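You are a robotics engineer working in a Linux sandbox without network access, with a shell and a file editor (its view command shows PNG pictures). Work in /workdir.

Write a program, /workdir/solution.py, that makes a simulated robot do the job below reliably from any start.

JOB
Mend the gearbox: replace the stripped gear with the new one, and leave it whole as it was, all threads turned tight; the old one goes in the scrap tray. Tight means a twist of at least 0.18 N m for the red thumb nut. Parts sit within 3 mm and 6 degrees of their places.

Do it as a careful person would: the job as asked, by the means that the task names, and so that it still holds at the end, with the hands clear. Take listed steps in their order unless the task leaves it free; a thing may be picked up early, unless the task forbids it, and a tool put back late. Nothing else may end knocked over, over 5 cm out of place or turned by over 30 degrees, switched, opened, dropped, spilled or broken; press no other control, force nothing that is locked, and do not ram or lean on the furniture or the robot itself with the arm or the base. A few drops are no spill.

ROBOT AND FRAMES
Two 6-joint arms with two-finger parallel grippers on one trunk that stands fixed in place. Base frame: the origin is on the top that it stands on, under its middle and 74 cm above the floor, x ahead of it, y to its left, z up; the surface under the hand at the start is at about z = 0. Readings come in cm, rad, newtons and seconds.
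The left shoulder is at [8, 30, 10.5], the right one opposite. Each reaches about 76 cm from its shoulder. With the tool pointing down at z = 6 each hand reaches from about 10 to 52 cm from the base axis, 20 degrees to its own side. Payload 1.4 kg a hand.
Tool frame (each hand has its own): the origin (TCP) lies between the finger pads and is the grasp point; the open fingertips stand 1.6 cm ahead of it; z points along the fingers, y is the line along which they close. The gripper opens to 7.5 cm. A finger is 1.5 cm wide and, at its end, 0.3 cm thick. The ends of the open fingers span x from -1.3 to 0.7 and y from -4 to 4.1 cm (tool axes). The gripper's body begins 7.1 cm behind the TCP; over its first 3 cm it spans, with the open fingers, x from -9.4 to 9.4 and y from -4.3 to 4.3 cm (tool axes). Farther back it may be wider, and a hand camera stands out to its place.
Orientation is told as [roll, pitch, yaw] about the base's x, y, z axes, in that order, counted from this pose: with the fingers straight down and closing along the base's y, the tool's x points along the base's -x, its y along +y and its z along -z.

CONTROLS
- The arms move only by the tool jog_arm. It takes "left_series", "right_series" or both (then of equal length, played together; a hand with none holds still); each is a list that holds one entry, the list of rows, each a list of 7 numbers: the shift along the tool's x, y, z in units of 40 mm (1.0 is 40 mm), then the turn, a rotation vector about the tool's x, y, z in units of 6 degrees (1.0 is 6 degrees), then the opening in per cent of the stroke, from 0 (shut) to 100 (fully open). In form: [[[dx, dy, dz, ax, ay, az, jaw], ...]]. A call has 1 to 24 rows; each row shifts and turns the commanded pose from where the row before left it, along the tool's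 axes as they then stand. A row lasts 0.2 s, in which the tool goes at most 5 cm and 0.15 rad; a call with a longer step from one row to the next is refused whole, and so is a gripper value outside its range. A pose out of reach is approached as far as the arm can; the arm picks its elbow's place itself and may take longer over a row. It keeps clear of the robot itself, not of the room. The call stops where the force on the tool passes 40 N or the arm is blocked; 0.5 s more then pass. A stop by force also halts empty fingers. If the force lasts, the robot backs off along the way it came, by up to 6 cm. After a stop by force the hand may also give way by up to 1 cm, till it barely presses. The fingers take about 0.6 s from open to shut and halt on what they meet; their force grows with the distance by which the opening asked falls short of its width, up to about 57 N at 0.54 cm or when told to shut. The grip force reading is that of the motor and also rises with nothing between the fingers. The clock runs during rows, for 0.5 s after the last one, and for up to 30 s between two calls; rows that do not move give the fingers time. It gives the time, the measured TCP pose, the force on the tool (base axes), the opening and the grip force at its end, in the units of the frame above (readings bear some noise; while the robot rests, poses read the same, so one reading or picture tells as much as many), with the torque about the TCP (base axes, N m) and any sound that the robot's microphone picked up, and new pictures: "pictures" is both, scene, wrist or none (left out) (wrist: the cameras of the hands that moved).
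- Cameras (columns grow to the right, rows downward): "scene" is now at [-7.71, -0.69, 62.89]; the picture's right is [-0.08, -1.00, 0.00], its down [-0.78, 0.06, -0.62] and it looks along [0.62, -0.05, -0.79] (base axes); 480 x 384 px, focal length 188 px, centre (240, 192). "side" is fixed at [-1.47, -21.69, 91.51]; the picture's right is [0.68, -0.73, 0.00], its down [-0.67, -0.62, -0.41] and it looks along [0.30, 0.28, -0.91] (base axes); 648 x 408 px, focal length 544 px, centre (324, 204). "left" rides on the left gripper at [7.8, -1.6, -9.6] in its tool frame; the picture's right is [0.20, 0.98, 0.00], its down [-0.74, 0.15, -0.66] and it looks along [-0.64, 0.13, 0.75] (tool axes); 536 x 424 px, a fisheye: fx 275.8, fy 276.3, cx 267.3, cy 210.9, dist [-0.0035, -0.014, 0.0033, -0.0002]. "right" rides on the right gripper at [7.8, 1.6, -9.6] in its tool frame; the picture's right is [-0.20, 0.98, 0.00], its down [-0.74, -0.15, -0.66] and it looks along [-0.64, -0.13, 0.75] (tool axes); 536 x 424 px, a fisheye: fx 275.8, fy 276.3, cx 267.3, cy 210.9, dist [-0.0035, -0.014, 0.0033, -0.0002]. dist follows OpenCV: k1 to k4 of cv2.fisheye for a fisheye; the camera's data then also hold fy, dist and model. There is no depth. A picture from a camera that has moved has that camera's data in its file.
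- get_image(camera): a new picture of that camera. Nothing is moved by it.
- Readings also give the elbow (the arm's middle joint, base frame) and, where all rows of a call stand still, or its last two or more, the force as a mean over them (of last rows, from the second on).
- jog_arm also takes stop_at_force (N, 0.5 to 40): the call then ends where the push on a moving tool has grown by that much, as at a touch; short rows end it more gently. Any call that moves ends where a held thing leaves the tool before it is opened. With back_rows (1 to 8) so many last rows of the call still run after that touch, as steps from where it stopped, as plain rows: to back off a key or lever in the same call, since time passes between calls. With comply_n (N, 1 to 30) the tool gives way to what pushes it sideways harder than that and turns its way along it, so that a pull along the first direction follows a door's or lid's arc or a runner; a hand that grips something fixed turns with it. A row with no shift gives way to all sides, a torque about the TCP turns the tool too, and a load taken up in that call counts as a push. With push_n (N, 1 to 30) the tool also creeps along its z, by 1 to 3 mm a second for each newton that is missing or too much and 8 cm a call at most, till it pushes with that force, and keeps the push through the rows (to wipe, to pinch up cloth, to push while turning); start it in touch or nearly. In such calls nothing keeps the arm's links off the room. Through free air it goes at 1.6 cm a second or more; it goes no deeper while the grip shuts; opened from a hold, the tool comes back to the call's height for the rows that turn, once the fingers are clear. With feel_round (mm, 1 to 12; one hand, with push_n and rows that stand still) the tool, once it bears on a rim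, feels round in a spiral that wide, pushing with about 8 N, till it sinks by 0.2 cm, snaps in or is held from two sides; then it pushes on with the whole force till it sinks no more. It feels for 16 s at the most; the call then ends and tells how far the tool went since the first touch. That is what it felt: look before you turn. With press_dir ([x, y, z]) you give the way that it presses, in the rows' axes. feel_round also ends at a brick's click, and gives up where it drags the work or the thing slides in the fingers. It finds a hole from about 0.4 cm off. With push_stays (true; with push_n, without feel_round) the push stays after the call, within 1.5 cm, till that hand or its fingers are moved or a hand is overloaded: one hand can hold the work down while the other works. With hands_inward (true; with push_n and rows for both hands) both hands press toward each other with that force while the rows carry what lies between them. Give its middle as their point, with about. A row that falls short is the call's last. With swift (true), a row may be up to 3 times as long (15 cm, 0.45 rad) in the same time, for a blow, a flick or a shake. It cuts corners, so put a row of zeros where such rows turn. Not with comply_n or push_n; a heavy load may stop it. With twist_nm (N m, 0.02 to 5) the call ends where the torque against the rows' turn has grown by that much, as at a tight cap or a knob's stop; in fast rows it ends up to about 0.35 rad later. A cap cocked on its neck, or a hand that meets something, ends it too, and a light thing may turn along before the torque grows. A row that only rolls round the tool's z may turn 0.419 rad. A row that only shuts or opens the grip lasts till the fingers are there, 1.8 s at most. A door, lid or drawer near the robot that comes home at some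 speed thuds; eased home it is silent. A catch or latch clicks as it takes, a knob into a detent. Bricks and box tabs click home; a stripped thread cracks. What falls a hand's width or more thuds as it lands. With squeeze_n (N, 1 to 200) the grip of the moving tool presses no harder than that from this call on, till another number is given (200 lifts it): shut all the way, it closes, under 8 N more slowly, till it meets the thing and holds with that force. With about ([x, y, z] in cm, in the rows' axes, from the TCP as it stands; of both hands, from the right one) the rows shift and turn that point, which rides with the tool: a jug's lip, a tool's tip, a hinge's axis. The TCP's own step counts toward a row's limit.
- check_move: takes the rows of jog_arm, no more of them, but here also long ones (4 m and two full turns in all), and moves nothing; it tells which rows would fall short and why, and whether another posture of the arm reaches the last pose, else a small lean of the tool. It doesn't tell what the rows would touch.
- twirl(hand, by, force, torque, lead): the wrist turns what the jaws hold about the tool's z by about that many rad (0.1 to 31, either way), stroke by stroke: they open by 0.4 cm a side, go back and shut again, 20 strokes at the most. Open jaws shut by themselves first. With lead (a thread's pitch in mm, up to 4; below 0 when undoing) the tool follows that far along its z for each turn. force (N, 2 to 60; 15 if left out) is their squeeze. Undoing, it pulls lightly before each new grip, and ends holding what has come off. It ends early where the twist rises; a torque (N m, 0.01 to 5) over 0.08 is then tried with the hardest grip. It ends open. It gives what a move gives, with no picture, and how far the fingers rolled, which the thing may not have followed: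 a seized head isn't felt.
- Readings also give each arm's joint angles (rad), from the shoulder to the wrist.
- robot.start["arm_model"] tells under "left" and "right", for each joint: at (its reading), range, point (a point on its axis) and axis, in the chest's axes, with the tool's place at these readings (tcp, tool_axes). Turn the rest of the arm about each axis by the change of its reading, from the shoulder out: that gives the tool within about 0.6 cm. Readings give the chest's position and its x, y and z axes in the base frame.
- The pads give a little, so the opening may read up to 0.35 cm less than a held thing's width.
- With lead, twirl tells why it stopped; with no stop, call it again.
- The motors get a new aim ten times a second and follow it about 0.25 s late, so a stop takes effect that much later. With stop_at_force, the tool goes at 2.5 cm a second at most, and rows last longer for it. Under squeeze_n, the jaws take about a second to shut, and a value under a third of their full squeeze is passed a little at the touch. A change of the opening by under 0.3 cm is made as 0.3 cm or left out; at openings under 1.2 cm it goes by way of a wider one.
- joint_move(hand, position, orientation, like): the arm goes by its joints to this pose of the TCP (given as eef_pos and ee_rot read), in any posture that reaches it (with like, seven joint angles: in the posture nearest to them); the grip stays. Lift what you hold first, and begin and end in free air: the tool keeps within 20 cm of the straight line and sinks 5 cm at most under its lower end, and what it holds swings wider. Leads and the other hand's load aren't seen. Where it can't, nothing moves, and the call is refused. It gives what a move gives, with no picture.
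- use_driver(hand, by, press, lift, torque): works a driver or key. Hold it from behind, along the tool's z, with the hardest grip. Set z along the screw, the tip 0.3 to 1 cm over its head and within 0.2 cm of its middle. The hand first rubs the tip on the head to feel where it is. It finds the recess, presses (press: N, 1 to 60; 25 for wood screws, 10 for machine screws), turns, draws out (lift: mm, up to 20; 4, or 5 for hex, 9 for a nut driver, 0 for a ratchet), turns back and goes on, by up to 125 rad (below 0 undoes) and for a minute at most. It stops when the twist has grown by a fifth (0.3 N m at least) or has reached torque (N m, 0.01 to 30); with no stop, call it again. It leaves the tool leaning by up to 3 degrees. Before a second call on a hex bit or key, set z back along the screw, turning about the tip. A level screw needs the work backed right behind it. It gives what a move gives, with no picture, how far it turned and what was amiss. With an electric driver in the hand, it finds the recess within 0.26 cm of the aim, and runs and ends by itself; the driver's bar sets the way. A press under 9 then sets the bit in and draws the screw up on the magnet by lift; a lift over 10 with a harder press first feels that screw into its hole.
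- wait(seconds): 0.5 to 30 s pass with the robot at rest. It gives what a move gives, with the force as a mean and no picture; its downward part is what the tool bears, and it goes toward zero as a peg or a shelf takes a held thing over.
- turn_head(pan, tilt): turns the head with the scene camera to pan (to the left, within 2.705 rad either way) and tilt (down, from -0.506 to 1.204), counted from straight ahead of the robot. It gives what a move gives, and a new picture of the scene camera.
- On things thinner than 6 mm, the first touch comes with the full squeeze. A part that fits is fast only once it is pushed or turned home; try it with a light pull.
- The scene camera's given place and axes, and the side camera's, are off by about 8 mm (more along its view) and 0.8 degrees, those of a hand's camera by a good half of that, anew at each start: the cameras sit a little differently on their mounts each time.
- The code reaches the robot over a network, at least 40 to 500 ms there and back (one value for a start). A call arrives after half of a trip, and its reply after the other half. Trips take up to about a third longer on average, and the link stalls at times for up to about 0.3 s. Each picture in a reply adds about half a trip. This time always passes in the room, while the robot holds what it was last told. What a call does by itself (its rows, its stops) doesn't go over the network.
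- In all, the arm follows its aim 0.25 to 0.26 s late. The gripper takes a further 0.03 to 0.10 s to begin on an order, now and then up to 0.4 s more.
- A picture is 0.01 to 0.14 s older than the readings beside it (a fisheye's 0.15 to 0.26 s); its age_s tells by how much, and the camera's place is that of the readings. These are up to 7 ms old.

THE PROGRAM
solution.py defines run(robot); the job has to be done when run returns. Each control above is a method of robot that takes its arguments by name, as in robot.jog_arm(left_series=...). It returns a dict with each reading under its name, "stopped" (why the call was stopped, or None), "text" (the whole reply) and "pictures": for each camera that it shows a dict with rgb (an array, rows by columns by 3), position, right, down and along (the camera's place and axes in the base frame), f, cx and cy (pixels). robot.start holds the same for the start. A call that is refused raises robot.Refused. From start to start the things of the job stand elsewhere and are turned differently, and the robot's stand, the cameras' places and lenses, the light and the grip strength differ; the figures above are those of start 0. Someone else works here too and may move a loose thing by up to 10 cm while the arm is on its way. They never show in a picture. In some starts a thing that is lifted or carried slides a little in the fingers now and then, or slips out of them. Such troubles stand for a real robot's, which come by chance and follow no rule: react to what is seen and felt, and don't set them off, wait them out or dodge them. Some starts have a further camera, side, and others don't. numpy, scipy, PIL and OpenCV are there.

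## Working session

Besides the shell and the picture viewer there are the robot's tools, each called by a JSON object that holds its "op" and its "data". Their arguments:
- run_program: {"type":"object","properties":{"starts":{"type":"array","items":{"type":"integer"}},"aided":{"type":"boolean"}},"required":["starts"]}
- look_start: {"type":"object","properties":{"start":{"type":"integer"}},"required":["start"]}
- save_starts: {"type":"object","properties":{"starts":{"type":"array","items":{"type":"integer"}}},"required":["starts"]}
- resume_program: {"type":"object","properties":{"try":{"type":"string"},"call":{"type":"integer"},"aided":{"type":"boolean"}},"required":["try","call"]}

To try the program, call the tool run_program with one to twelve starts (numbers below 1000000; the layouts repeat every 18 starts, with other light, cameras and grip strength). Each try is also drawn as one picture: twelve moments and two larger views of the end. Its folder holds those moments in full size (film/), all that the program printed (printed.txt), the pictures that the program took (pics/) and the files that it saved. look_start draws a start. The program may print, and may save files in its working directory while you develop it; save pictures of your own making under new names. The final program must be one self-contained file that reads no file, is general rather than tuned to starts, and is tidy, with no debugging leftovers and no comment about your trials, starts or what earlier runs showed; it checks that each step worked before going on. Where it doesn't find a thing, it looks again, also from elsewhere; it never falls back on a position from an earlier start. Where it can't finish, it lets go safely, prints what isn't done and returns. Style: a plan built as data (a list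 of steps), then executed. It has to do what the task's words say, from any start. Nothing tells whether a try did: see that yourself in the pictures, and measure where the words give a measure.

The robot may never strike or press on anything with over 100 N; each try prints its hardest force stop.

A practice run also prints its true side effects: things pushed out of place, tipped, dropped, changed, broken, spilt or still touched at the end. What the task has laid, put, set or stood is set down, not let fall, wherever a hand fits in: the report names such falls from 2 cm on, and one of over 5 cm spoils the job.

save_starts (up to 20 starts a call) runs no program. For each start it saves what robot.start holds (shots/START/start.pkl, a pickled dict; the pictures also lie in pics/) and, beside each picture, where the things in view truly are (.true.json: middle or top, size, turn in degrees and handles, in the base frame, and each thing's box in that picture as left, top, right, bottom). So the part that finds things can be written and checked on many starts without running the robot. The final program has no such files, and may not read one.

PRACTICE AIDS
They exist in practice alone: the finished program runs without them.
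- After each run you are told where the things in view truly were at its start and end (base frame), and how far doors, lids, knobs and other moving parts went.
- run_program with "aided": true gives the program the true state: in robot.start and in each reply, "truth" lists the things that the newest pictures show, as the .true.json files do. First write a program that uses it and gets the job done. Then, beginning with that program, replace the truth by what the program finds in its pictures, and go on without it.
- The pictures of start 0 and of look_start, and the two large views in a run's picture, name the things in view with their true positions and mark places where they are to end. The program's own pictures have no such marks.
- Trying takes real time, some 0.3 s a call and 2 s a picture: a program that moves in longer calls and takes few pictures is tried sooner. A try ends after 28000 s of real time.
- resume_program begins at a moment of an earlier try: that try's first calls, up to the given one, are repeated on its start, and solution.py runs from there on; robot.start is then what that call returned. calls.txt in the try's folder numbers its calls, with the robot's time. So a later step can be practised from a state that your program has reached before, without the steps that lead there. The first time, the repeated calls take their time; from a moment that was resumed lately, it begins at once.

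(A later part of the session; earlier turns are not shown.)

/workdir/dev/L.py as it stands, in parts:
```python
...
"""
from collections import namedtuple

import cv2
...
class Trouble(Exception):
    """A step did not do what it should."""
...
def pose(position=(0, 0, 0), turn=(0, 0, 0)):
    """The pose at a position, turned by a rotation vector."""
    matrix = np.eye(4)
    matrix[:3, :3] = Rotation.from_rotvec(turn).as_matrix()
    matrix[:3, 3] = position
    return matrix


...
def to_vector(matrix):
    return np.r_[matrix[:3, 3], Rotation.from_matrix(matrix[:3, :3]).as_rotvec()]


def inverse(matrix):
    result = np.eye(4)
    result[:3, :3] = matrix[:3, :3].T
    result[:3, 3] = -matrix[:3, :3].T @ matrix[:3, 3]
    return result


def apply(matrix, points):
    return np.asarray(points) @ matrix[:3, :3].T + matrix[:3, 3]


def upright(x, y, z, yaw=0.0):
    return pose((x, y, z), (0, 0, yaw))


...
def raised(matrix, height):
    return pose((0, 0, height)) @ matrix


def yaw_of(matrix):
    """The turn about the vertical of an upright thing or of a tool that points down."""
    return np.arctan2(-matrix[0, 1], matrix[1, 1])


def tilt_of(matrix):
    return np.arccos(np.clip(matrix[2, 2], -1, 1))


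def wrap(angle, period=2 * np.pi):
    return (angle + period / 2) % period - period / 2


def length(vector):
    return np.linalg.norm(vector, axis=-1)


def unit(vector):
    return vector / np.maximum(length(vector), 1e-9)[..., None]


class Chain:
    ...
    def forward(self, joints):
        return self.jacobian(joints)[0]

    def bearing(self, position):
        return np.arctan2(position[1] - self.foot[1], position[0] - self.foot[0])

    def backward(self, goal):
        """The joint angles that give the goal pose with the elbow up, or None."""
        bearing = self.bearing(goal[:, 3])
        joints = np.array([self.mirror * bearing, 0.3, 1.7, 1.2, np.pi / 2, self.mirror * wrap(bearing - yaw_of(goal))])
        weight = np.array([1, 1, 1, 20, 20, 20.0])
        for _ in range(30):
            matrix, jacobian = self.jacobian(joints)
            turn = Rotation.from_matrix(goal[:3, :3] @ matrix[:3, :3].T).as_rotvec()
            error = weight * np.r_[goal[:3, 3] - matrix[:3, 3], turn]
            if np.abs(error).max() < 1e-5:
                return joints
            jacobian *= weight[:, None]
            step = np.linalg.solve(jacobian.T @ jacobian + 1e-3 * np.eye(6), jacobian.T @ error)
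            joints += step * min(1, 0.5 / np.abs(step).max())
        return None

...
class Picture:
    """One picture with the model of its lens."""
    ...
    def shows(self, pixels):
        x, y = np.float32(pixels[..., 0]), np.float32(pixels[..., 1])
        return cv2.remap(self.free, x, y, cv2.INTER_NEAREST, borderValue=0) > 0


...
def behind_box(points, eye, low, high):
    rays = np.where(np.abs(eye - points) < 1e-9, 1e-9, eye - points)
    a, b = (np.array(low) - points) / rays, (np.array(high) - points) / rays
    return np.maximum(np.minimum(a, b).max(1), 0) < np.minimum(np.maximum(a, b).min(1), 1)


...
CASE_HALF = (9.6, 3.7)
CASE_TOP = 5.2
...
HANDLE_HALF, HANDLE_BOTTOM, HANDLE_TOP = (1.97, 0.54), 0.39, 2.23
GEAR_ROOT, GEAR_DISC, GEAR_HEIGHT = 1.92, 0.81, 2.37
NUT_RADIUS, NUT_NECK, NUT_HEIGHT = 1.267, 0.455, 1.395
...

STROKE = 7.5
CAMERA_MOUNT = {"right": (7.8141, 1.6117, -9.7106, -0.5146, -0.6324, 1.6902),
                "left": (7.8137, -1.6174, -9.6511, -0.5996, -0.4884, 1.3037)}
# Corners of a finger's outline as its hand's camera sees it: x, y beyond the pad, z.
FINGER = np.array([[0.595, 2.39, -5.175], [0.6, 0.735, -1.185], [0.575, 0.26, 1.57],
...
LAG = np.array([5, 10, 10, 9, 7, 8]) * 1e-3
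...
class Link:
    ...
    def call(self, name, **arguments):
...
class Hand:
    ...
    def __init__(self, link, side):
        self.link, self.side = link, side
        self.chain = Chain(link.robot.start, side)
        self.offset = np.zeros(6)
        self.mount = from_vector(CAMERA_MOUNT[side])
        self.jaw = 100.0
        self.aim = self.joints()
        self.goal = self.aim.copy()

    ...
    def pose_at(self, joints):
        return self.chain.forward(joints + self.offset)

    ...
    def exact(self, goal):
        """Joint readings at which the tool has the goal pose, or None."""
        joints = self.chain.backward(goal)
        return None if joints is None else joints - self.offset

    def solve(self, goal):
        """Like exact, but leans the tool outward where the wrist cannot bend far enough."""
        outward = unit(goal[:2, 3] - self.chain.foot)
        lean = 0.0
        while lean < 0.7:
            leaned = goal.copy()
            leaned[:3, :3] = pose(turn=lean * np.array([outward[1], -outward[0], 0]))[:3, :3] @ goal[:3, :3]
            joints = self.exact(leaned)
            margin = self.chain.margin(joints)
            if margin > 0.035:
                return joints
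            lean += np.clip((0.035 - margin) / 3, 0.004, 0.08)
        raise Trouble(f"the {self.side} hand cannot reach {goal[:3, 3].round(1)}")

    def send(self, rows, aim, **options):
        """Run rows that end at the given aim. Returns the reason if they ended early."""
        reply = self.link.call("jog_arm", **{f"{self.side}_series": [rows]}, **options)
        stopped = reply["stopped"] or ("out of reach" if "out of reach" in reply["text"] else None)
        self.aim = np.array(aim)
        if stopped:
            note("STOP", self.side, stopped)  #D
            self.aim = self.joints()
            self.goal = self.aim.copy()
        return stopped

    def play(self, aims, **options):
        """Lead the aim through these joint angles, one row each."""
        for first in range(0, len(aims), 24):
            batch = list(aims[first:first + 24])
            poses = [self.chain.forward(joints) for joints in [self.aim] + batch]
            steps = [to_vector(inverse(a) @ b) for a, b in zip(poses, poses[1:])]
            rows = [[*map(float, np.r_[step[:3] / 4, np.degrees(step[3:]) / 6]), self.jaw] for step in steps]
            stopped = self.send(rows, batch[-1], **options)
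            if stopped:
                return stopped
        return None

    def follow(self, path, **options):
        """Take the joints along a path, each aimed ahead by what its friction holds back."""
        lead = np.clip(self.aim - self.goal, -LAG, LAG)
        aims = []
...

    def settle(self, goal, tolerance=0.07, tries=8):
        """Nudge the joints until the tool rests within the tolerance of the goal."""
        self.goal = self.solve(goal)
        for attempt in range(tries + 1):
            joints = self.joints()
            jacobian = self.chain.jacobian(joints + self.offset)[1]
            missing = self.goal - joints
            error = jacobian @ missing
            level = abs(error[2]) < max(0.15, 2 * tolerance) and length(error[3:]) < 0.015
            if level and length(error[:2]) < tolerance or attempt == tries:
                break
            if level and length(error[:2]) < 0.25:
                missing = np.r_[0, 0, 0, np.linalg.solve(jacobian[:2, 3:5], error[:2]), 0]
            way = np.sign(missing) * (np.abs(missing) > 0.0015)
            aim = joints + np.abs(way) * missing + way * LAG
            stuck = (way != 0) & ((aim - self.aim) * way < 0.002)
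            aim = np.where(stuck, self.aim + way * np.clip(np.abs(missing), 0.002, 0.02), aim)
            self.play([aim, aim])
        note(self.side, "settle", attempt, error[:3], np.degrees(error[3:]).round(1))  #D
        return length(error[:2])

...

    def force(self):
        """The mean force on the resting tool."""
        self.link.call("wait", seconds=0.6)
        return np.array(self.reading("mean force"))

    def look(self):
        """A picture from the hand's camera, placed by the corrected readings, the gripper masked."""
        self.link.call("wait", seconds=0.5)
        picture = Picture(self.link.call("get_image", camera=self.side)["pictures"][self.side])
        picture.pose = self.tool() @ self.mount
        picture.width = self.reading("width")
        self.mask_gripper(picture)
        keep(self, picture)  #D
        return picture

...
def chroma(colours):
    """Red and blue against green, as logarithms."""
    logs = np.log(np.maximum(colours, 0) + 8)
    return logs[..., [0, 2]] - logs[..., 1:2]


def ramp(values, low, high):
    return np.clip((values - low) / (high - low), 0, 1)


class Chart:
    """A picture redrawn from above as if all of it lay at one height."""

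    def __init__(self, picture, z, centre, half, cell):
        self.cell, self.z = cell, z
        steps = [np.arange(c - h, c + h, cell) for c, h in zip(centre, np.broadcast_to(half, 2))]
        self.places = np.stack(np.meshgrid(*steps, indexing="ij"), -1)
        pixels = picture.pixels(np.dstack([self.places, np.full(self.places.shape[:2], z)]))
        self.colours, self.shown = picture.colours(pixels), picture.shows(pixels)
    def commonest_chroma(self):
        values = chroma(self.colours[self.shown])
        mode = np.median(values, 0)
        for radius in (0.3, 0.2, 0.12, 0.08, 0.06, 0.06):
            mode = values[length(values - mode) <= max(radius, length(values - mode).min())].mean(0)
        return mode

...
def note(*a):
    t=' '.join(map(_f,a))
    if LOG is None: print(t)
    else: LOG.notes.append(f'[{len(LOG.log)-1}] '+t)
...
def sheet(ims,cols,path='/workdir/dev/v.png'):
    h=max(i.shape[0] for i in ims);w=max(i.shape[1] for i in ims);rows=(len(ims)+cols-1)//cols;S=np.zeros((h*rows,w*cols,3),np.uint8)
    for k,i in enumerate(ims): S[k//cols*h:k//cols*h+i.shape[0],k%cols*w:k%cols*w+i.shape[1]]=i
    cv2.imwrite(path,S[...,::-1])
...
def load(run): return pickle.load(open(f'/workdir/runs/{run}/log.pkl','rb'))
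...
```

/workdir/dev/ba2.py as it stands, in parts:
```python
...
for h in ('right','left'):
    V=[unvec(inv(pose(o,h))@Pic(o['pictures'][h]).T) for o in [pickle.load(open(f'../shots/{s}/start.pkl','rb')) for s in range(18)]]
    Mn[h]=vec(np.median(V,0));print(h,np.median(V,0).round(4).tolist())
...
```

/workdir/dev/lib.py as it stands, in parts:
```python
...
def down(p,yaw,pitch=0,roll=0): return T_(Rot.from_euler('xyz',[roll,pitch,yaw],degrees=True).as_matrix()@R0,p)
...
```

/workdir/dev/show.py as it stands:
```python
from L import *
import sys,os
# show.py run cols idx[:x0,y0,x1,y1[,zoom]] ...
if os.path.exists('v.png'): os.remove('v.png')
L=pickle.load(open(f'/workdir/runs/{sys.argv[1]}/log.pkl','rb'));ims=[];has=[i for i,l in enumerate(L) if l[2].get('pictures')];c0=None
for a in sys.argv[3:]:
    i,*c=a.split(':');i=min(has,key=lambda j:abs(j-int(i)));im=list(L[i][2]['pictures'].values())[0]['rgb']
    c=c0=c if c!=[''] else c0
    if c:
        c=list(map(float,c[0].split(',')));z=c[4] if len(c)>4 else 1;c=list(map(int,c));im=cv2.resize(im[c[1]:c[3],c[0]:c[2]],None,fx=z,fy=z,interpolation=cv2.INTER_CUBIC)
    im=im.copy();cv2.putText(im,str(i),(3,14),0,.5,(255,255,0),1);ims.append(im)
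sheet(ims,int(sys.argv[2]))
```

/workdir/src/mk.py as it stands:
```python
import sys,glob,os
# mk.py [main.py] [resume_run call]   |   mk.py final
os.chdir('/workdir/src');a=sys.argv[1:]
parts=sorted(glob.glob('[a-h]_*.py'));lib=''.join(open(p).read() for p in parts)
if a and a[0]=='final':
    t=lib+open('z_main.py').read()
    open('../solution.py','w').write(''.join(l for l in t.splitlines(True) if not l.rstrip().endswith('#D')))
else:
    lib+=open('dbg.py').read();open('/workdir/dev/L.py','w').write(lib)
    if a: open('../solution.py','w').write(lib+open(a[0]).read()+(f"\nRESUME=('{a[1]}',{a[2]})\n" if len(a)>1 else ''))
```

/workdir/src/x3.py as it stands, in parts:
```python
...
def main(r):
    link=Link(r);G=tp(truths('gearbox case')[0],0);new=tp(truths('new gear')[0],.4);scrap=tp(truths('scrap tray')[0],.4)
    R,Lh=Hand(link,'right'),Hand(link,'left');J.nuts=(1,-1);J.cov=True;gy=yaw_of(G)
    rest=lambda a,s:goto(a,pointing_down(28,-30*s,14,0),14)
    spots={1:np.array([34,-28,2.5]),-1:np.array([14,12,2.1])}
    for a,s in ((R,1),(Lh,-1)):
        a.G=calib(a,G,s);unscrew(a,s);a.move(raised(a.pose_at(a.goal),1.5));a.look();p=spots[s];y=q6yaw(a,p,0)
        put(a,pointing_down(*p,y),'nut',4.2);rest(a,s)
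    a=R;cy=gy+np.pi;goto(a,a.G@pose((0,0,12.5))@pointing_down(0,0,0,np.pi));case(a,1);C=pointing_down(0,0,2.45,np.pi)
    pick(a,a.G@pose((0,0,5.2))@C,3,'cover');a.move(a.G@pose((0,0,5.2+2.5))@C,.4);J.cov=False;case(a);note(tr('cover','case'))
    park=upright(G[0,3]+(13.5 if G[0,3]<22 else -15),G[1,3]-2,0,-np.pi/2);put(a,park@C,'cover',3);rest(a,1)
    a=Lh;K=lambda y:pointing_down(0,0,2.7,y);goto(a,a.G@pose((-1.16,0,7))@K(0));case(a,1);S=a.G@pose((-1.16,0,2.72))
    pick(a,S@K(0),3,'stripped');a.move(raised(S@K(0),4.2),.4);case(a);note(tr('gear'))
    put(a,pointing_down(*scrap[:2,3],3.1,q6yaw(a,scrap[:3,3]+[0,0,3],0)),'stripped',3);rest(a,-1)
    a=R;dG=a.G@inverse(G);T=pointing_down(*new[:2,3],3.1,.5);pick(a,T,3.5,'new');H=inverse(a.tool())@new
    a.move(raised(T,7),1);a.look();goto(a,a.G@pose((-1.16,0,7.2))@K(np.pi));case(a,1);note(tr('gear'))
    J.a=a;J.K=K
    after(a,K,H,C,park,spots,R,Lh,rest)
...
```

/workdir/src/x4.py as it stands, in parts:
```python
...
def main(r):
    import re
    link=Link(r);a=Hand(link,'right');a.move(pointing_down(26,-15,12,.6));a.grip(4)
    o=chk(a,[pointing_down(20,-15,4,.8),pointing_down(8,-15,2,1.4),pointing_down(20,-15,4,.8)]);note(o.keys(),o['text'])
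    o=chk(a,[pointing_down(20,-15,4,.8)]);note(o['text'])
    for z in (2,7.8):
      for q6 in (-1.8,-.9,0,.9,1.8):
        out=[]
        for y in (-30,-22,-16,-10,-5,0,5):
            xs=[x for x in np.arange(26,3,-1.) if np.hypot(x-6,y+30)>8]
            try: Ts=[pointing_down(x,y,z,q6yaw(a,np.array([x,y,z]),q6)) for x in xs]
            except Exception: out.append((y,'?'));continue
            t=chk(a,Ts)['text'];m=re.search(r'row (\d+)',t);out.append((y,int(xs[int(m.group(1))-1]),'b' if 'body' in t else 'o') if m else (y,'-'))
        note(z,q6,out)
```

View /workdir/dev/v.png

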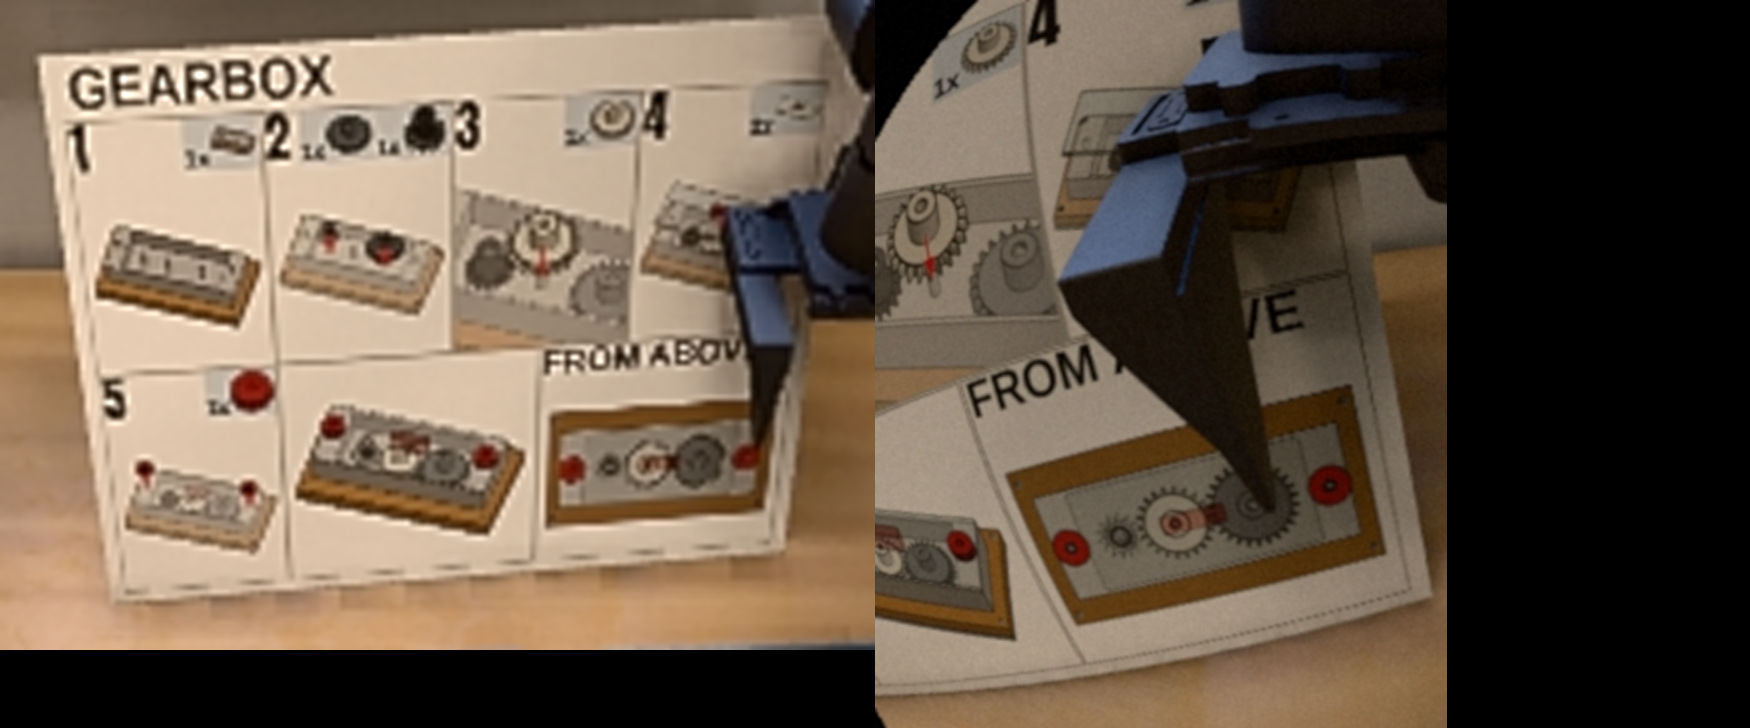

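```bash
cd /workdir/dev; cat > t0.py <<'E'
from L import *
import glob
for run in ('010_start1','011_start1'):
    try: L=load(run)
    except Exception as e: print(run,e);continue
    c=[l for l in L if l[0]=='check_move']
    seen=set()
    for l in c:
        o=l[2];k=tuple(o.keys())
        if (k,'body' in o['text']) not in seen: seen.add((k,'body' in o['text']));print({a:str(b)[:420] for a,b in o.items() if a!='text'})
L=load('012_start1');print(L[0][2]['arm_model']['right']['range']);print([k for k in L[5][2].keys()])
L=load('009_start1')
for l in L:
    if l[0]=='jog_arm' and l[2]['stopped']: print(l[2]['stopped'],'|',l[2]['text'][:300])
E
python3 t0.py; tail -n 25 ../runs/009_start1/notes.txt | cut -c1-200; python3 show.py 012_start1 3 189 193 197 304 315 332
```

```text
{'stopped': 'None', 'right hand would fall short': "row 2, 3 (row 2: the arm would meet the robot's body; short by 4.7 cm and 0.244 rad; another posture of the arm reaches the last pose)", 'truth': "[{'name': 'gearbox case', 'centre': [21.0, -3.2, 3.2], 'size': [21.6, 11.2, 6.4], 'yaw': -86.0, 'tilt': 0, 'foot_top_z': [0.0, 6.4]}, {'name': 'small gear', 'centre': [20.7, 1.6, 3.9], 'size': [3.2, 3.1, 2.4], 'yaw': -86.0, 'tilt': 0, 'foot_top_z': [2.7, 5.1]}, {'name': 'large gear', 'centre': [21.3, -6.9, 3.9], 'size': [5.6, 5.5, 2.4], 'yaw': -86.0, 'tilt': 0, 'foot_top_z': [2.7, 5.1]}, {'name': 'new gear', 'centre'", 'pictures': '{}'}
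{'stopped': 'None', 'every row is in reach': '', 'truth': "[{'name': 'gearbox case', 'centre': [21.0, -3.2, 3.2], 'size': [21.6, 11.2, 6.4], 'yaw': -86.0, 'tilt': 0, 'foot_top_z': [0.0, 6.4]}, {'name': 'small gear', 'centre': [20.7, 1.6, 3.9], 'size': [3.2, 3.1, 2.4], 'yaw': -86.0, 'tilt': 0, 'foot_top_z': [2.7, 5.1]}, {'name': 'large gear', 'centre': [21.3, -6.9, 3.9], 'size': [5.6, 5.5, 2.4], 'yaw': -86.0, 'tilt': 0, 'foot_top_z': [2.7, 5.1]}, {'name': 'new gear', 'centre'", 'pictures': '{}'}
[[-2.58309, 3.01942], [-1.53589, 2.05949], [0.0, 0.0], [0.03491, 3.05433], [-1.53589, 1.53589], [0.03491, 3.10669], [-2.05949, 2.05949]]
['stopped', 'text', 'time_s', 'left_eef_pos', 'left_ee_rot', 'left_force', 'left_ft_torque', 'left_width', 'left_grasp_force', 'left_joint angles', 'left_elbow', 'right_eef_pos', 'right_ee_rot', 'right_force', 'right_ft_torque', 'right_width', 'right_grasp_force', 'right_joint angles', 'right_elbow', "right joints allow a turn about the tool's z of", 'chest position', 'chest axes', 'head pan, tilt', 'truth', 'pictures']
stopped in row 15 (right hand): the torque grew by the amount asked; the commanded pose is now the measured one | time_s: 381.0
left_eef_pos: [39.69, 29.53, 11.26]
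left_ee_rot: [-0.01, 0.016, 0.002]
left_force: [-0.6, -0.3, -0.2]
left_ft_torque: [0.01, 0.03, 0.03]
left_width: 7.49
left_grasp_force: 0.1
left_joint angles: [0.009, 0.44, 0.0, 1.339, 1.379, 1.56, 0.01]
left_elbow: [19.2, 29.91, 34.42]
right_eef_pos
[273] [-0.04 -0.11 -0.29] q6 0.70 lag 0.00 F [-0.80 -0.70 -0.10] Tz -0.03 w 2.48 stopped in row 15 (right hand): the torque grew by the amount asked; the commanded pose is now the measured one
[275] run 0.77 nut [0.02 -0.00 5.68] [-0.30 -0.80] H [0.07 -0.01 1.82] [[21.60 -11.70 6.40] -13.00 0] [[21.10 -3.30 3.20] -86.00]
[279] right settle 2 [0.08 0.07 0.02] [-0.10 -0.70 -1.00]
[282] tight0 0.77 nut [-0.02 -0.01 5.69] [1.20 -0.20] H [-0.02 -0.01 2.01] [[21.60 -11.70 6.40] -13.00 0] [[21.10 -3.30 3.20] -86.00]
[284] [-0.08 -0.10 -0.02] q6 -0.02 lag -2.01 F [-0.30 0.20 -0.10] Tz 0.05 w 2.48
[286] [-0.05 -0.09 -0.02] q6 0.00 lag -2.41 F [-0.30 0.30 -1.00] Tz 0.09 w 2.48
[288] t 0.77 nut [-0.02 -0.00 5.67] [1.10 -0.60] H [-0.03 -0.01 2.02] [[21.60 -11.70 6.40] -15.00 0] [[21.10 -3.30 3.20] -86.00]
[290] [-0.06 -0.12 -0.02] q6 0.02 lag -2.75 F [-0.40 -0.30 -0.40] Tz 0.09 w 2.48
[292] [-0.07 -0.11 -0.03] q6 0.05 lag -2.81 F [-0.50 0.30 -0.30] Tz 0.11 w 2.48
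[294] t 0.72 nut [-0.02 0.00 5.66] [0.80 -0.60] H [-0.03 -0.01 2.03] [[21.60 -11.70 6.40] -18.00 0] [[21.10 -3.30 3.20] -86.00]
[296] [-0.07 -0.11 -0.03] q6 0.07 lag -2.92 F [0.00 -1.50 -0.10] Tz 0.11 w 2.48
[298] [-0.06 -0.10 -0.03] q6 0.09 lag -3.09 F [0.50 0.70 1.40] Tz 0.11 w 2.48
[300] t 0.77 nut [-0.02 0.01 5.66] [1.30 -0.20] H [-0.04 -0.01 2.03] [[21.60 -11.70 6.40] -21.00 0] [[21.10 -3.30 3.20] -86.00]
[302] [-0.07 -0.10 -0.04] q6 0.12 lag -3.03 F [0.10 -0.30 0.60] Tz 0.14 w 2.48
[304] [-0.06 -0.10 -0.04] q6 0.14 lag -3.26 F [-0.10 -0.70 1.00] Tz 0.12 w 2.48
[306] t 0.87 nut [-0.03 -0.01 5.69] [1.50 -0.60] H [-0.03 0.01 2.00] [[21.60 -11.70 6.40] -24.00 0] [[21.10 -3.30 3.20] -86.00]
[308] [-0.07 -0.10 -0.04] q6 0.17 lag -3.21 F [1.70 -1.50 0.60] Tz 0.20 w 2.48
[310] [-0.06 -0.09 -0.04] q6 0.20 lag -3.09 F [1.40 0.30 1.10] Tz 0.19 w 2.48
[312] t 0.87 nut [-0.04 -0.00 5.68] [1.60 -0.50] H [-0.04 0.01 2.02] [[21.60 -11.70 6.40] -28.00 0] [[21.10 -3.30 3.20] -86.00]
[314] [-0.06 -0.09 -0.05] q6 0.22 lag -3.49 F [0.70 -1.50 1.80] Tz 0.20 w 2.48
[316] [-0.06 -0.10 -0.04] q6 0.24 lag -3.60 F [0.10 -0.10 0.30] Tz 0.20 w 2.48
[318] t 0.85 nut [-0.03 0.02 5.64] [0.90 -0.90] H [-0.05 -0.00 2.04] [[21.60 -11.70 6.40] -31.00 0] [[21.10 -3.30 3.20] -86.00]
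[320] [-0.06 -0.11 -0.05] q6 0.26 lag -3.66 F [0.30 0.30 -0.30] Tz 0.25 w 2.48
[322] [-0.05 -0.10 -0.05] q6 0.28 lag -3.95 F [1.00 -0.10 1.50] Tz 0.25 w 2.48
[324] t 0.84 nut [-0.03 0.04 5.63] [1.30 -1.20] H [-0.07 -0.00 2.06] [[21.60 -11.70 6.40] -34.00 0] [[21.10 -3.30 3.20] -86.00]
```

View /workdir/dev/v.png

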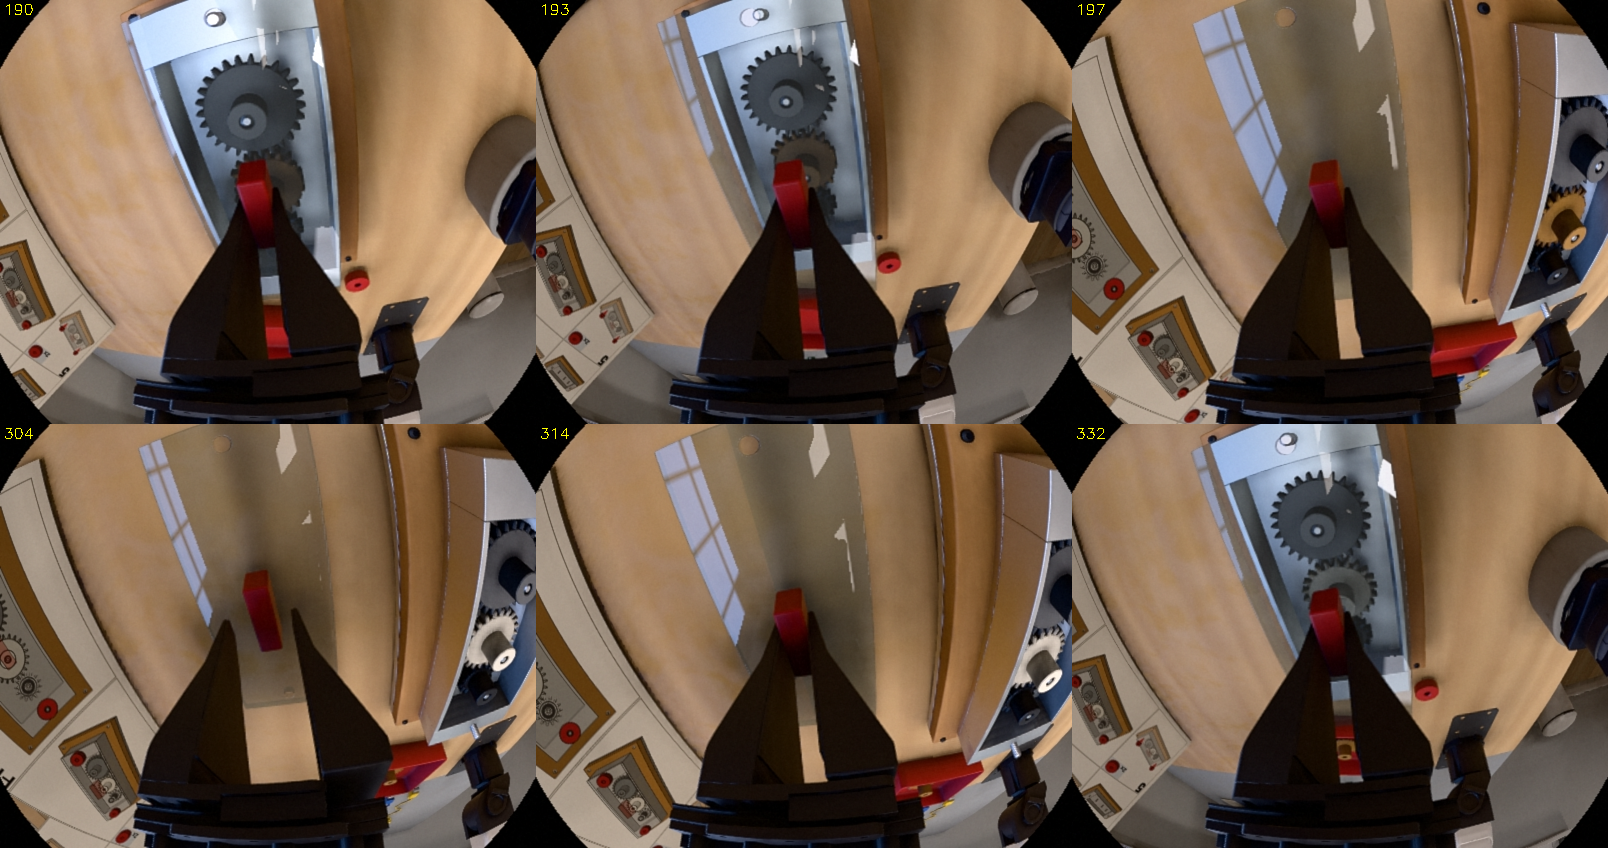

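```bash
cd /workdir/src; python3 - <<'E'
import re
p='a_geo.py';t=open(p).read()
t=t.replace("from collections import namedtuple\n","import re\nfrom collections import namedtuple\n")
t=t.replace('''def tilt_of(matrix):
    return np.arccos(np.clip(matrix[2, 2], -1, 1))
''','''def tilt_of(matrix):
    return np.arccos(np.clip(matrix[2, 2], -1, 1))


def levelled(matrix):
    return upright(*matrix[:3, 3], yaw_of(matrix))


def apart(first, second):
    """How far two poses are from each other, seen from above."""
    return length(first[:2, 3] - second[:2, 3])
''')
t=t.replace('''    def bearing(self, position):
        return np.arctan2(position[1] - self.foot[1], position[0] - self.foot[0])

''','''    def polar(self, matrix):
        """Distance, bearing and height of a pose from the arm's foot."""
        x, y = matrix[:2, 3] - self.foot
        return np.array([np.hypot(x, y), np.arctan2(y, x), matrix[2, 3]])

    def position(self, distance, bearing, height):
        return np.r_[self.foot + distance * np.array([np.cos(bearing), np.sin(bearing)]), height]

''')
t=t.replace("bearing = self.bearing(goal[:, 3])","bearing = self.polar(goal)[1]")
open(p,'w').write(t)

p='d_hand.py';t=open(p).read()
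a=t.index("    def solve(self, goal):");b=t.index("    def settle(")
t=t[:a]+'''    def solve(self, goal):
        """Like exact, but leans the tool outward where the wrist cannot bend far enough."""
        outward = unit(goal[:2, 3] - self.chain.foot)
        lean = 0.0
        while lean < 0.7:
            leaned = goal.copy()
            leaned[:3, :3] = pose(turn=lean * np.array([outward[1], -outward[0], 0]))[:3, :3] @ goal[:3, :3]
            joints = self.exact(leaned)
            margin = self.chain.margin(joints)
            if margin > 0.035:
                return joints
            if joints is not None and abs(joints[5]) > ROLL_LIMIT:
                break
            lean += np.clip((0.035 - margin) / 3, 0.004, 0.08)
        raise Trouble(f"the {self.side} hand cannot reach {goal[:3, 3].round(1)}")

    def strain(self, goal):
        """How awkward it is for the arm to work at a pose and to rise from it."""
        try:
            joints = [self.solve(raised(goal, height)) for height in (0, 3)]
        except Trouble:
            return np.inf
        leans = [length(self.pose_at(some)[:3, 2] - goal[:3, 2]) for some in joints]
        roll = self.chain.mirror * joints[0][5]
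        return 100 * leans[0] + 30 * leans[1] + 0.2 * (roll - 0.6) ** 2 + 10 * max(0, abs(roll) - 1.6)

    def path(self, first, goal, step):
        """Joint angles on the way to a pose, round the arm's foot, by at most step in a row."""
        last = self.solve(goal)
        start = self.pose_at(first)
        ends = self.chain.polar(start), self.chain.polar(goal)
        count = max(length(goal[:3, 3] - start[:3, 3]) / step, np.abs(last - first)[[0, 3, 4, 5]].sum() / 0.11)
        count = int(np.ceil(count + 1e-6))
        shares = np.arange(1, count) / count
        if count > 3:
            shares = np.r_[0.4 / count, shares, 1 - 0.4 / count]
        path = []
        for share in shares:
            between = self.pose_at(first + share * (last - first))
            between[:3, 3] = self.chain.position(*(ends[0] + share * (ends[1] - ends[0])))
            path.append(self.solve(between))
        return path + [last]

    def route(self, goal):
        """The way to a pose that passes over the things on the table: up, across and down."""
        start = self.pose_at(self.goal)
        if apart(start, goal) < 1 and abs(wrap(yaw_of(start) - yaw_of(goal))) < 0.3:
            return self.path(self.goal, goal, 1.2)
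        height = max(TRAVEL_HEIGHT, min(start[2, 3], goal[2, 3]))
        route = [self.goal]
        if start[2, 3] < height - 0.2:
            route += self.path(route[-1], raised(start, height - start[2, 3]), 1.2)
        route += self.path(route[-1], raised(goal, max(0, height - goal[2, 3])), 2.5)
        if goal[2, 3] < height:
            route += self.path(route[-1], goal, 1.2)
        return route[1:]

    def rows(self, aims):
        poses = [self.chain.forward(joints) for joints in [self.aim, *aims]]
        steps = [to_vector(inverse(a) @ b) for a, b in zip(poses, poses[1:])]
        return [[*map(float, np.r_[step[:3] / 4, np.degrees(step[3:]) / 6]), self.jaw] for step in steps]

    def passable(self, path):
        """How many steps of a path the arm can take before it would meet the robot itself."""
        reply = self.link.call("check_move", **{f"{self.side}_series": [self.rows(path)]})
        short = re.search(r"\\d+", reply.get(f"{self.side} hand would fall short", ""))
        return int(short.group()) - 1 if short else len(path)

    def allows(self, goal):
        """Whether the arm can travel to a pose."""
        try:
            route = self.route(goal)
        except Trouble:
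            return False
        route = route[::-int(np.ceil(len(route) / 24))][::-1]
        return self.passable(route) == len(route)

    def sweep(self, goal):
        """The lowest and the highest yaw that the tool can roll to from a pose."""
        step, limits = 0.16, []
        for way in (-1, 1):
            path = []
            for turn in way * step * np.arange(24):
                joints = self.exact(goal @ pose(turn=(0, 0, -turn)))
                if self.chain.margin(joints) < 0.035 or turn and abs(joints[5]) > ROLL_LIMIT - 0.12:
                    break
                path.append(joints)
            count = self.passable(path) if path else 0
            limits.append(yaw_of(goal) + way * step * (count - 1 - (count < len(path))))
        if limits[1] - limits[0] < 0.6:
            raise Trouble(f"the {self.side} hand has no room to turn")
        return limits

    def send(self, rows, aim, **options):
        """Run rows that end at the given aim. Returns the reason if they ended early."""
        reply = self.link.call("jog_arm", **{f"{self.side}_series": [rows]}, **options)
        stopped = reply["stopped"] or ("out of reach" if "out of reach" in reply["text"] else None)
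        self.aim = np.array(aim)
        if stopped:
            note("STOP", self.side, stopped)  #D
            self.aim = self.joints()
            self.goal = self.aim.copy()
        return stopped

    def play(self, aims, **options):
        """Lead the aim through these joint angles, one row each."""
        for first in range(0, len(aims), 24):
            batch = aims[first:first + 24]
            stopped = self.send(self.rows(batch), batch[-1], **options)
            if stopped:
                raise Trouble(f"the {self.side} hand was stopped: {stopped}")

    def follow(self, path):
        """Take the joints along a path, each aimed ahead by what its friction holds back."""
        lead = np.clip(self.aim - self.goal, -LAG, LAG)
        aims = []
        for joints in path:
            lead = np.clip(lead + 4 * (joints - self.goal), -LAG, LAG)
            aims.append(joints + lead)
            self.goal = joints
        self.play(aims)

    def move(self, goal, step):
        self.follow(self.path(self.goal, goal, step))

    def lift(self, height, step=1.0):
        self.move(raised(self.pose_at(self.goal), height), step)

    def travel(self, goal):
        self.follow(self.route(goal))

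    def relax(self):
        """Stop pressing on whatever the tool touches."""
        self.goal = self.joints()
        self.play([self.goal])

'''+t[b:]
t=t.replace('''STROKE = 7.5
''','''STROKE = 7.5
ROLL_LIMIT = 2.0
TRAVEL_HEIGHT = 11.0
''')
t=t.replace('''        self.jaw = 100.0
''','''        self.jaw = 100.0
        self.load = None
''')
a=t.index("    def force(self):");b=t.index("    def look(")
t=t[:a]+t[b:]
open(p,'w').write(t)

p='e_find.py';t=open(p).read()
a=t.index("class Chart:")
t=t[:a]+'''def commonest_chroma(colours):
    values = chroma(colours)
    mode = np.median(values, 0)
    for radius in (0.3, 0.2, 0.12, 0.08, 0.06, 0.06):
        mode = values[length(values - mode) <= max(radius, length(values - mode).min())].mean(0)
    return mode


# Each of these rates colours from 0 to 1, given their chroma against that of the table.

def redness(tint, colours):
    return ramp(tint[..., 0], 0.35, 0.65)


def greyness(tint, colours):
    return ramp(tint @ [-1, 1], 0.1, 0.4)


def blueness(tint, colours):
    return ramp(-tint[..., 0], 0.25, 0.38)


def whiteness(tint, colours):
    brightness = np.sqrt(np.maximum(colours[..., 0], 0) / 255)
    return greyness(tint, colours) * brightness * (1.2 - blueness(tint, colours))


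def yellowness(tint, colours):
    return ramp(-tint[..., 1], 0.05, 0.3) * (1 - redness(tint, colours))


def grey_or_red(tint, colours):
    return np.maximum(greyness(tint, colours), redness(tint, colours))


class Chart:
    """A picture redrawn from above as if all of it lay at one height."""

    def __init__(self, picture, z, centre, half, cell):
        self.cell = cell
        steps = [np.arange(c - h, c + h, cell) for c, h in zip(centre, np.broadcast_to(half, 2))]
        self.points = np.stack(np.meshgrid(*steps, [z], indexing="ij"), -1)[:, :, 0]
        pixels = picture.pixels(self.points)
        self.colours, self.shown = picture.colours(pixels), picture.shows(pixels)

    def rate(self, rating, table):
        return rating(chroma(self.colours) - table, self.colours)

    def match(self, feature, half, turns):
        """Places and turns at which a round or oblong patch stands out, with scores, best first."""
        border = 0.6 + 0.1 * np.max(half)
        size = int((np.hypot(*np.broadcast_to(half, 2)) + border + 0.5) / self.cell)
        offsets = np.stack(np.mgrid[-size:size + 1, -size:size + 1], -1) * self.cell

        def mean(layer, kernel):
            kernel = np.float32(kernel / kernel.sum())
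            return cv2.filter2D(np.float32(layer * self.shown), -1, kernel, borderType=cv2.BORDER_CONSTANT)

        scores = []
        for yaw in turns:
            local = np.abs(offsets @ upright(0, 0, 0, yaw)[:2, :2])
            beyond = length(local) - half if np.ndim(half) == 0 else (local - half).max(-1)
            patch, ring = beyond < 0, (beyond > 0.4) & (beyond < 0.4 + border)
            inside = mean(feature, patch) / np.maximum(mean(1, patch), 0.75)
            outside = 1 - mean(1 - feature, ring) / np.maximum(mean(1, ring), 0.6)
            scores.append(inside - outside)
        best, turn = np.max(scores, 0), np.asarray(turns)[np.argmax(scores, 0)]
        peaks = (best == ndimage.maximum_filter(best, 2 * int(1.5 / self.cell) + 1)) & (best > 0.08)
        found = [(best[i, j], self.points[i, j], turn[i, j]) for i, j in np.argwhere(peaks)]
        return sorted(found, key=lambda peak: -peak[0])


# What the program knows of each kind of thing: its edge model; the colour, half size and height
# of the patch that gives it away; half its footprint and its height; and, for a part, how high
# above its lower face the TCP goes, and how wide it is there.
Kind = namedtuple("Kind", "model colour patch patch_z half top grip_z width")
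CASE = Kind(None, grey_or_red, (9.4, 3.5), CASE_TOP, (10.8, 5.6), 7.5, None, None)
TRAY = Kind(None, redness, (6.3, 5.3), 2.5, (6.5, 5.5), 3.2, None, None)
NUT = Kind(nut_model, redness, 1.3, 1.0, (1.3, 1.3), NUT_HEIGHT, 2.1, 2.5)
COVER = Kind(cover_model, redness, (2.1, 0.7), 1.5, CASE_HALF, HANDLE_TOP, 2.45, 1.15)
NEW_GEAR = Kind(gear_model, whiteness, 2.0, 1.0, (2.4, 2.4), GEAR_HEIGHT, 2.7, 1.6)
OLD_GEAR = NEW_GEAR._replace(colour=yellowness)


class Thing:
    """Something on the table. A part of the gearbox has a seat: its pose in the gearbox's frame."""

    def __init__(self, name, kind, seat=None, fitted=False):
        self.name, self.kind, self.seat, self.fitted = name, kind, seat, fitted
        self.round = np.ndim(kind.patch) == 0
        self.pose = None  # where it was last seen
        self.held = None  # its pose in the tool's frame while a hand has it

    def distance(self, points):
        """How far points are from its bounding box."""
        local = apply(inverse(self.pose), points)
        beyond = np.abs(local) - [*self.kind.half, 0]
        beyond[..., 2] = local[..., 2] - self.kind.top
        return length(np.maximum(beyond, 0))

    def covers(self, other):
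        """Whether a pose lies within its footprint."""
        return (np.abs(apply(inverse(self.pose), other[:3, 3])[:2]) < self.kind.half).all()

    def sightings(self, picture, table, floor, centre, half):
        """Poses at which its colour and size show if it stands at the floor's height, with scores."""
        kind = self.kind
        chart = Chart(picture, floor + kind.patch_z, centre, half, np.clip(np.min(kind.patch) / 8, 0.2, 0.4))
        yaw = -np.pi / 2 if self.pose is None else yaw_of(self.pose)
        turns = [yaw] if self.round else yaw + np.radians(np.arange(-90, 90, 6))
        found = chart.match(chart.rate(kind.colour, table), kind.patch, turns)
        return [(score, upright(*point[:2], floor, turn)) for score, point, turn in found]


WORK_CENTRE, WORK_HALF = (26, 0), (24, 46)
# Points on the outside of the gripper and its camera, in the tool's frame.
GRIPPER = np.array([(x, way * y, z) for way in (1, -1) for x, y, z in (
    (0, 2.3, 1.6), (-2.5, 2.6, -0.5), (0.6, 2.8, -1.2), (-4, 3, -2.4), (-5.7, 3, -4.3), (0.6, 4.5, -5.2),
    (-9.4, 4.3, -7.1), (-4.5, 4.3, -7.1), (4.5, 4.3, -7.1), (9.4, 4.3, -7.1), (11, 2, -9))])


class Room:
    """Where the table is bare and flat, and where other people's things may stand."""

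    def __init__(self, picture, table, things):
        self.chart = chart = Chart(picture, 0, WORK_CENTRE, WORK_HALF, 0.5)
        points = chart.points.reshape(-1, 3)
        ours = np.zeros(len(points), bool)
        for thing in things:
            local, half = inverse(thing.pose), np.add(thing.kind.half, 1)
            ours |= behind_box(apply(local, points), apply(local, picture.pose[:3, 3]),
                               [*-half, -1], [*half, thing.kind.top])
        ours = ours.reshape(chart.shown.shape)
        wood = chart.shown & (chart.rate(lambda tint, _: length(tint), table) < 0.13)
        blue = chart.shown & (chart.rate(blueness, table) > 0.8)
        blue &= chart.colours[..., 1] > 0.4 * np.median(chart.colours[wood][:, 1])
        wood, blue = [self.large_patches(mask & ~ours) for mask in (wood, blue)]
        self.flat = np.maximum(self.depth(wood), self.depth(blue))
        self.open = self.depth(ndimage.binary_closing(wood | blue | ours, np.ones((5, 5))))
        self.wood = chart.points[::3, ::3][self.depth(wood)[::3, ::3] > 2]

    @staticmethod
    def large_patches(mask):
        mask = ndimage.binary_opening(ndimage.median_filter(mask, 3), np.ones((5, 5)))
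        labels, _ = ndimage.label(mask)
        return mask & (np.bincount(labels.ravel())[labels] > 500)

    def depth(self, mask):
        """How far each cell lies inside a region."""
        return ndimage.distance_transform_edt(np.pad(mask, 1))[1:-1, 1:-1] * self.chart.cell

    def read(self, layer, points):
        cells = np.round((points[..., :2] - self.chart.points[0, 0, :2]) / self.chart.cell).astype(int)
        cells = np.clip(cells, 0, np.subtract(layer.shape, 1))
        return layer[cells[..., 0], cells[..., 1]]

    def table_chroma(self, picture):
        """The chroma that the table has in a picture."""
        pixels = picture.pixels(self.wood)[None]
        colours = picture.colours(pixels)[picture.shows(pixels)]
        return commonest_chroma(colours if len(colours) > 20 else picture.smooth[::8, ::8].reshape(-1, 3))

    def crowding(self, poses, shape, layer, things, wanted):
        """By how much a shape of points falls short of the wanted clearance, at each of many poses."""
        poses = np.asarray(poses)
        points = np.einsum("nij,kj->nki", poses[:, :3, :3], shape) + poses[:, None, :3, 3]
        clearance = np.min([self.read(layer, points)] + [thing.distance(points) for thing in things], 0)
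        return np.maximum(wanted - clearance, 0).max(1) ** 2
'''
open(p,'w').write(t)
E
python3 mk.py; cd ../dev; cat > t0.py <<'E'
from L import *
import json,glob,time
def truth(s):
    seen={}
    for f in sorted(glob.glob(f'../shots/{s}/pics/*.true.json')):
        for t in json.load(open(f))['things']:
            if 'centre' in t: seen[t['name']]=t
    return seen
ims=[]
for s in range(18):
    st=pickle.load(open(f'../shots/{s}/start.pkl','rb'));p=Picture(st['pictures']['scene']);T=truth(s)
    c=Chart(p,0,(24,0),(20,25),1.0);table=commonest_chroma(c.colours[c.shown]);o=f'{s}:';th=[];t0=time.time()
    for n,k,fl in (('gearbox case',CASE,0),('scrap tray',TRAY,0),('new gear',NEW_GEAR,.4)):
        t=Thing(n,k);S=t.sightings(p,table,fl,WORK_CENTRE,WORK_HALF)
        S=[x for x in S if not any(u.covers(x[1]) for u in th)]
        e=[length(x[1][:2,3]-T[n]['centre'][:2]) for x in S];i=int(np.argmin(e));t.pose=S[i][1];th.append(t)
        others=[(round(float(x[0]),2),*map(int,x[1][:2,3])) for x,d in zip(S,e) if d>5][:1]
        o+=f' | r{i} {S[i][0]:.2f} e{e[i]:.1f} {others}'
    print(o)
    R=Room(p,table,th);im=np.uint8(np.clip(R.chart.colours,0,255));im2=np.dstack([R.open>0,R.flat>2.5,R.flat>0]).astype(np.uint8)*200
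    ims.append(np.vstack([im[::-1,::-1],im2[::-1,::-1]]).repeat(2,0).repeat(2,1)[::1,::1])
sheet([cv2.resize(i,None,fx=.7,fy=.7) for i in ims],6)
E
python3 t0.py
```

```text
0: | r0 0.79 e1.5 [(0.66, 29, -22)] | r0 0.95 e0.9 [] | r0 0.66 e1.5 [(0.41, 14, -34)]
1: | r0 0.77 e1.1 [(0.65, 26, -21)] | r0 0.95 e1.4 [] | r0 0.61 e1.2 [(0.39, 2, -1)]
2: | r0 0.81 e1.8 [(0.68, 27, -22)] | r0 0.89 e2.2 [] | r0 0.69 e1.9 [(0.39, 16, -32)]
3: | r0 0.78 e1.3 [(0.67, 21, -19)] | r0 0.87 e1.8 [] | r0 0.56 e0.9 [(0.54, 31, 7)]
4: | r0 0.87 e1.0 [(0.67, 27, -22)] | r0 0.95 e0.8 [] | r0 0.78 e1.4 [(0.43, 33, -45)]
5: | r0 0.84 e0.7 [(0.66, 26, -16)] | r0 0.93 e1.1 [] | r0 0.62 e0.9 [(0.49, 39, 6)]
6: | r0 0.84 e0.8 [(0.67, 24, -25)] | r0 0.83 e0.5 [] | r0 0.60 e1.2 [(0.32, 3, 1)]
7: | r0 0.87 e1.5 [(0.65, 22, -20)] | r0 0.97 e1.8 [] | r0 0.59 e2.0 [(0.42, 2, 2)]
8: | r0 0.79 e1.1 [(0.66, 25, -23)] | r0 0.94 e1.1 [] | r0 0.63 e1.5 [(0.53, 38, 5)]
9: | r0 0.78 e0.5 [(0.67, 27, -22)] | r0 0.95 e0.5 [] | r0 0.67 e0.2 [(0.44, 30, -45)]
10: | r0 0.87 e1.0 [(0.66, 24, -25)] | r0 0.93 e0.7 [] | r0 0.68 e1.4 [(0.45, 13, 35)]
11: | r0 0.78 e2.2 [(0.65, 28, -20)] | r1 0.74 e1.8 [] | r0 0.66 e2.3 [(0.45, 32, -6)]
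12: | r0 0.82 e1.3 [(0.66, 23, -18)] | r0 0.92 e1.3 [] | r0 0.71 e1.3 [(0.51, 35, 8)]
13: | r0 0.77 e0.6 [(0.67, 27, -22)] | r0 0.93 e0.5 [] | r0 0.65 e0.9 [(0.52, 41, 1)]
14: | r0 0.84 e0.6 [(0.67, 25, -22)] | r0 0.94 e1.2 [(0.08, 26, -12)] | r0 0.65 e1.1 [(0.33, 15, -34)]
15: | r0 0.71 e1.0 [(0.67, 25, -21)] | r0 0.90 e1.5 [] | r1 0.58 e0.7 [(0.61, 39, 3)]
16: | r0 0.83 e1.3 [(0.66, 26, -22)] | r0 0.92 e1.5 [] | r0 0.44 e1.1 [(0.37, 28, 40)]
17: | r0 0.85 e1.1 [(0.66, 26, -18)] | r0 0.96 e1.8 [] | r0 0.64 e1.8 [(0.41, 2, -1)]
```

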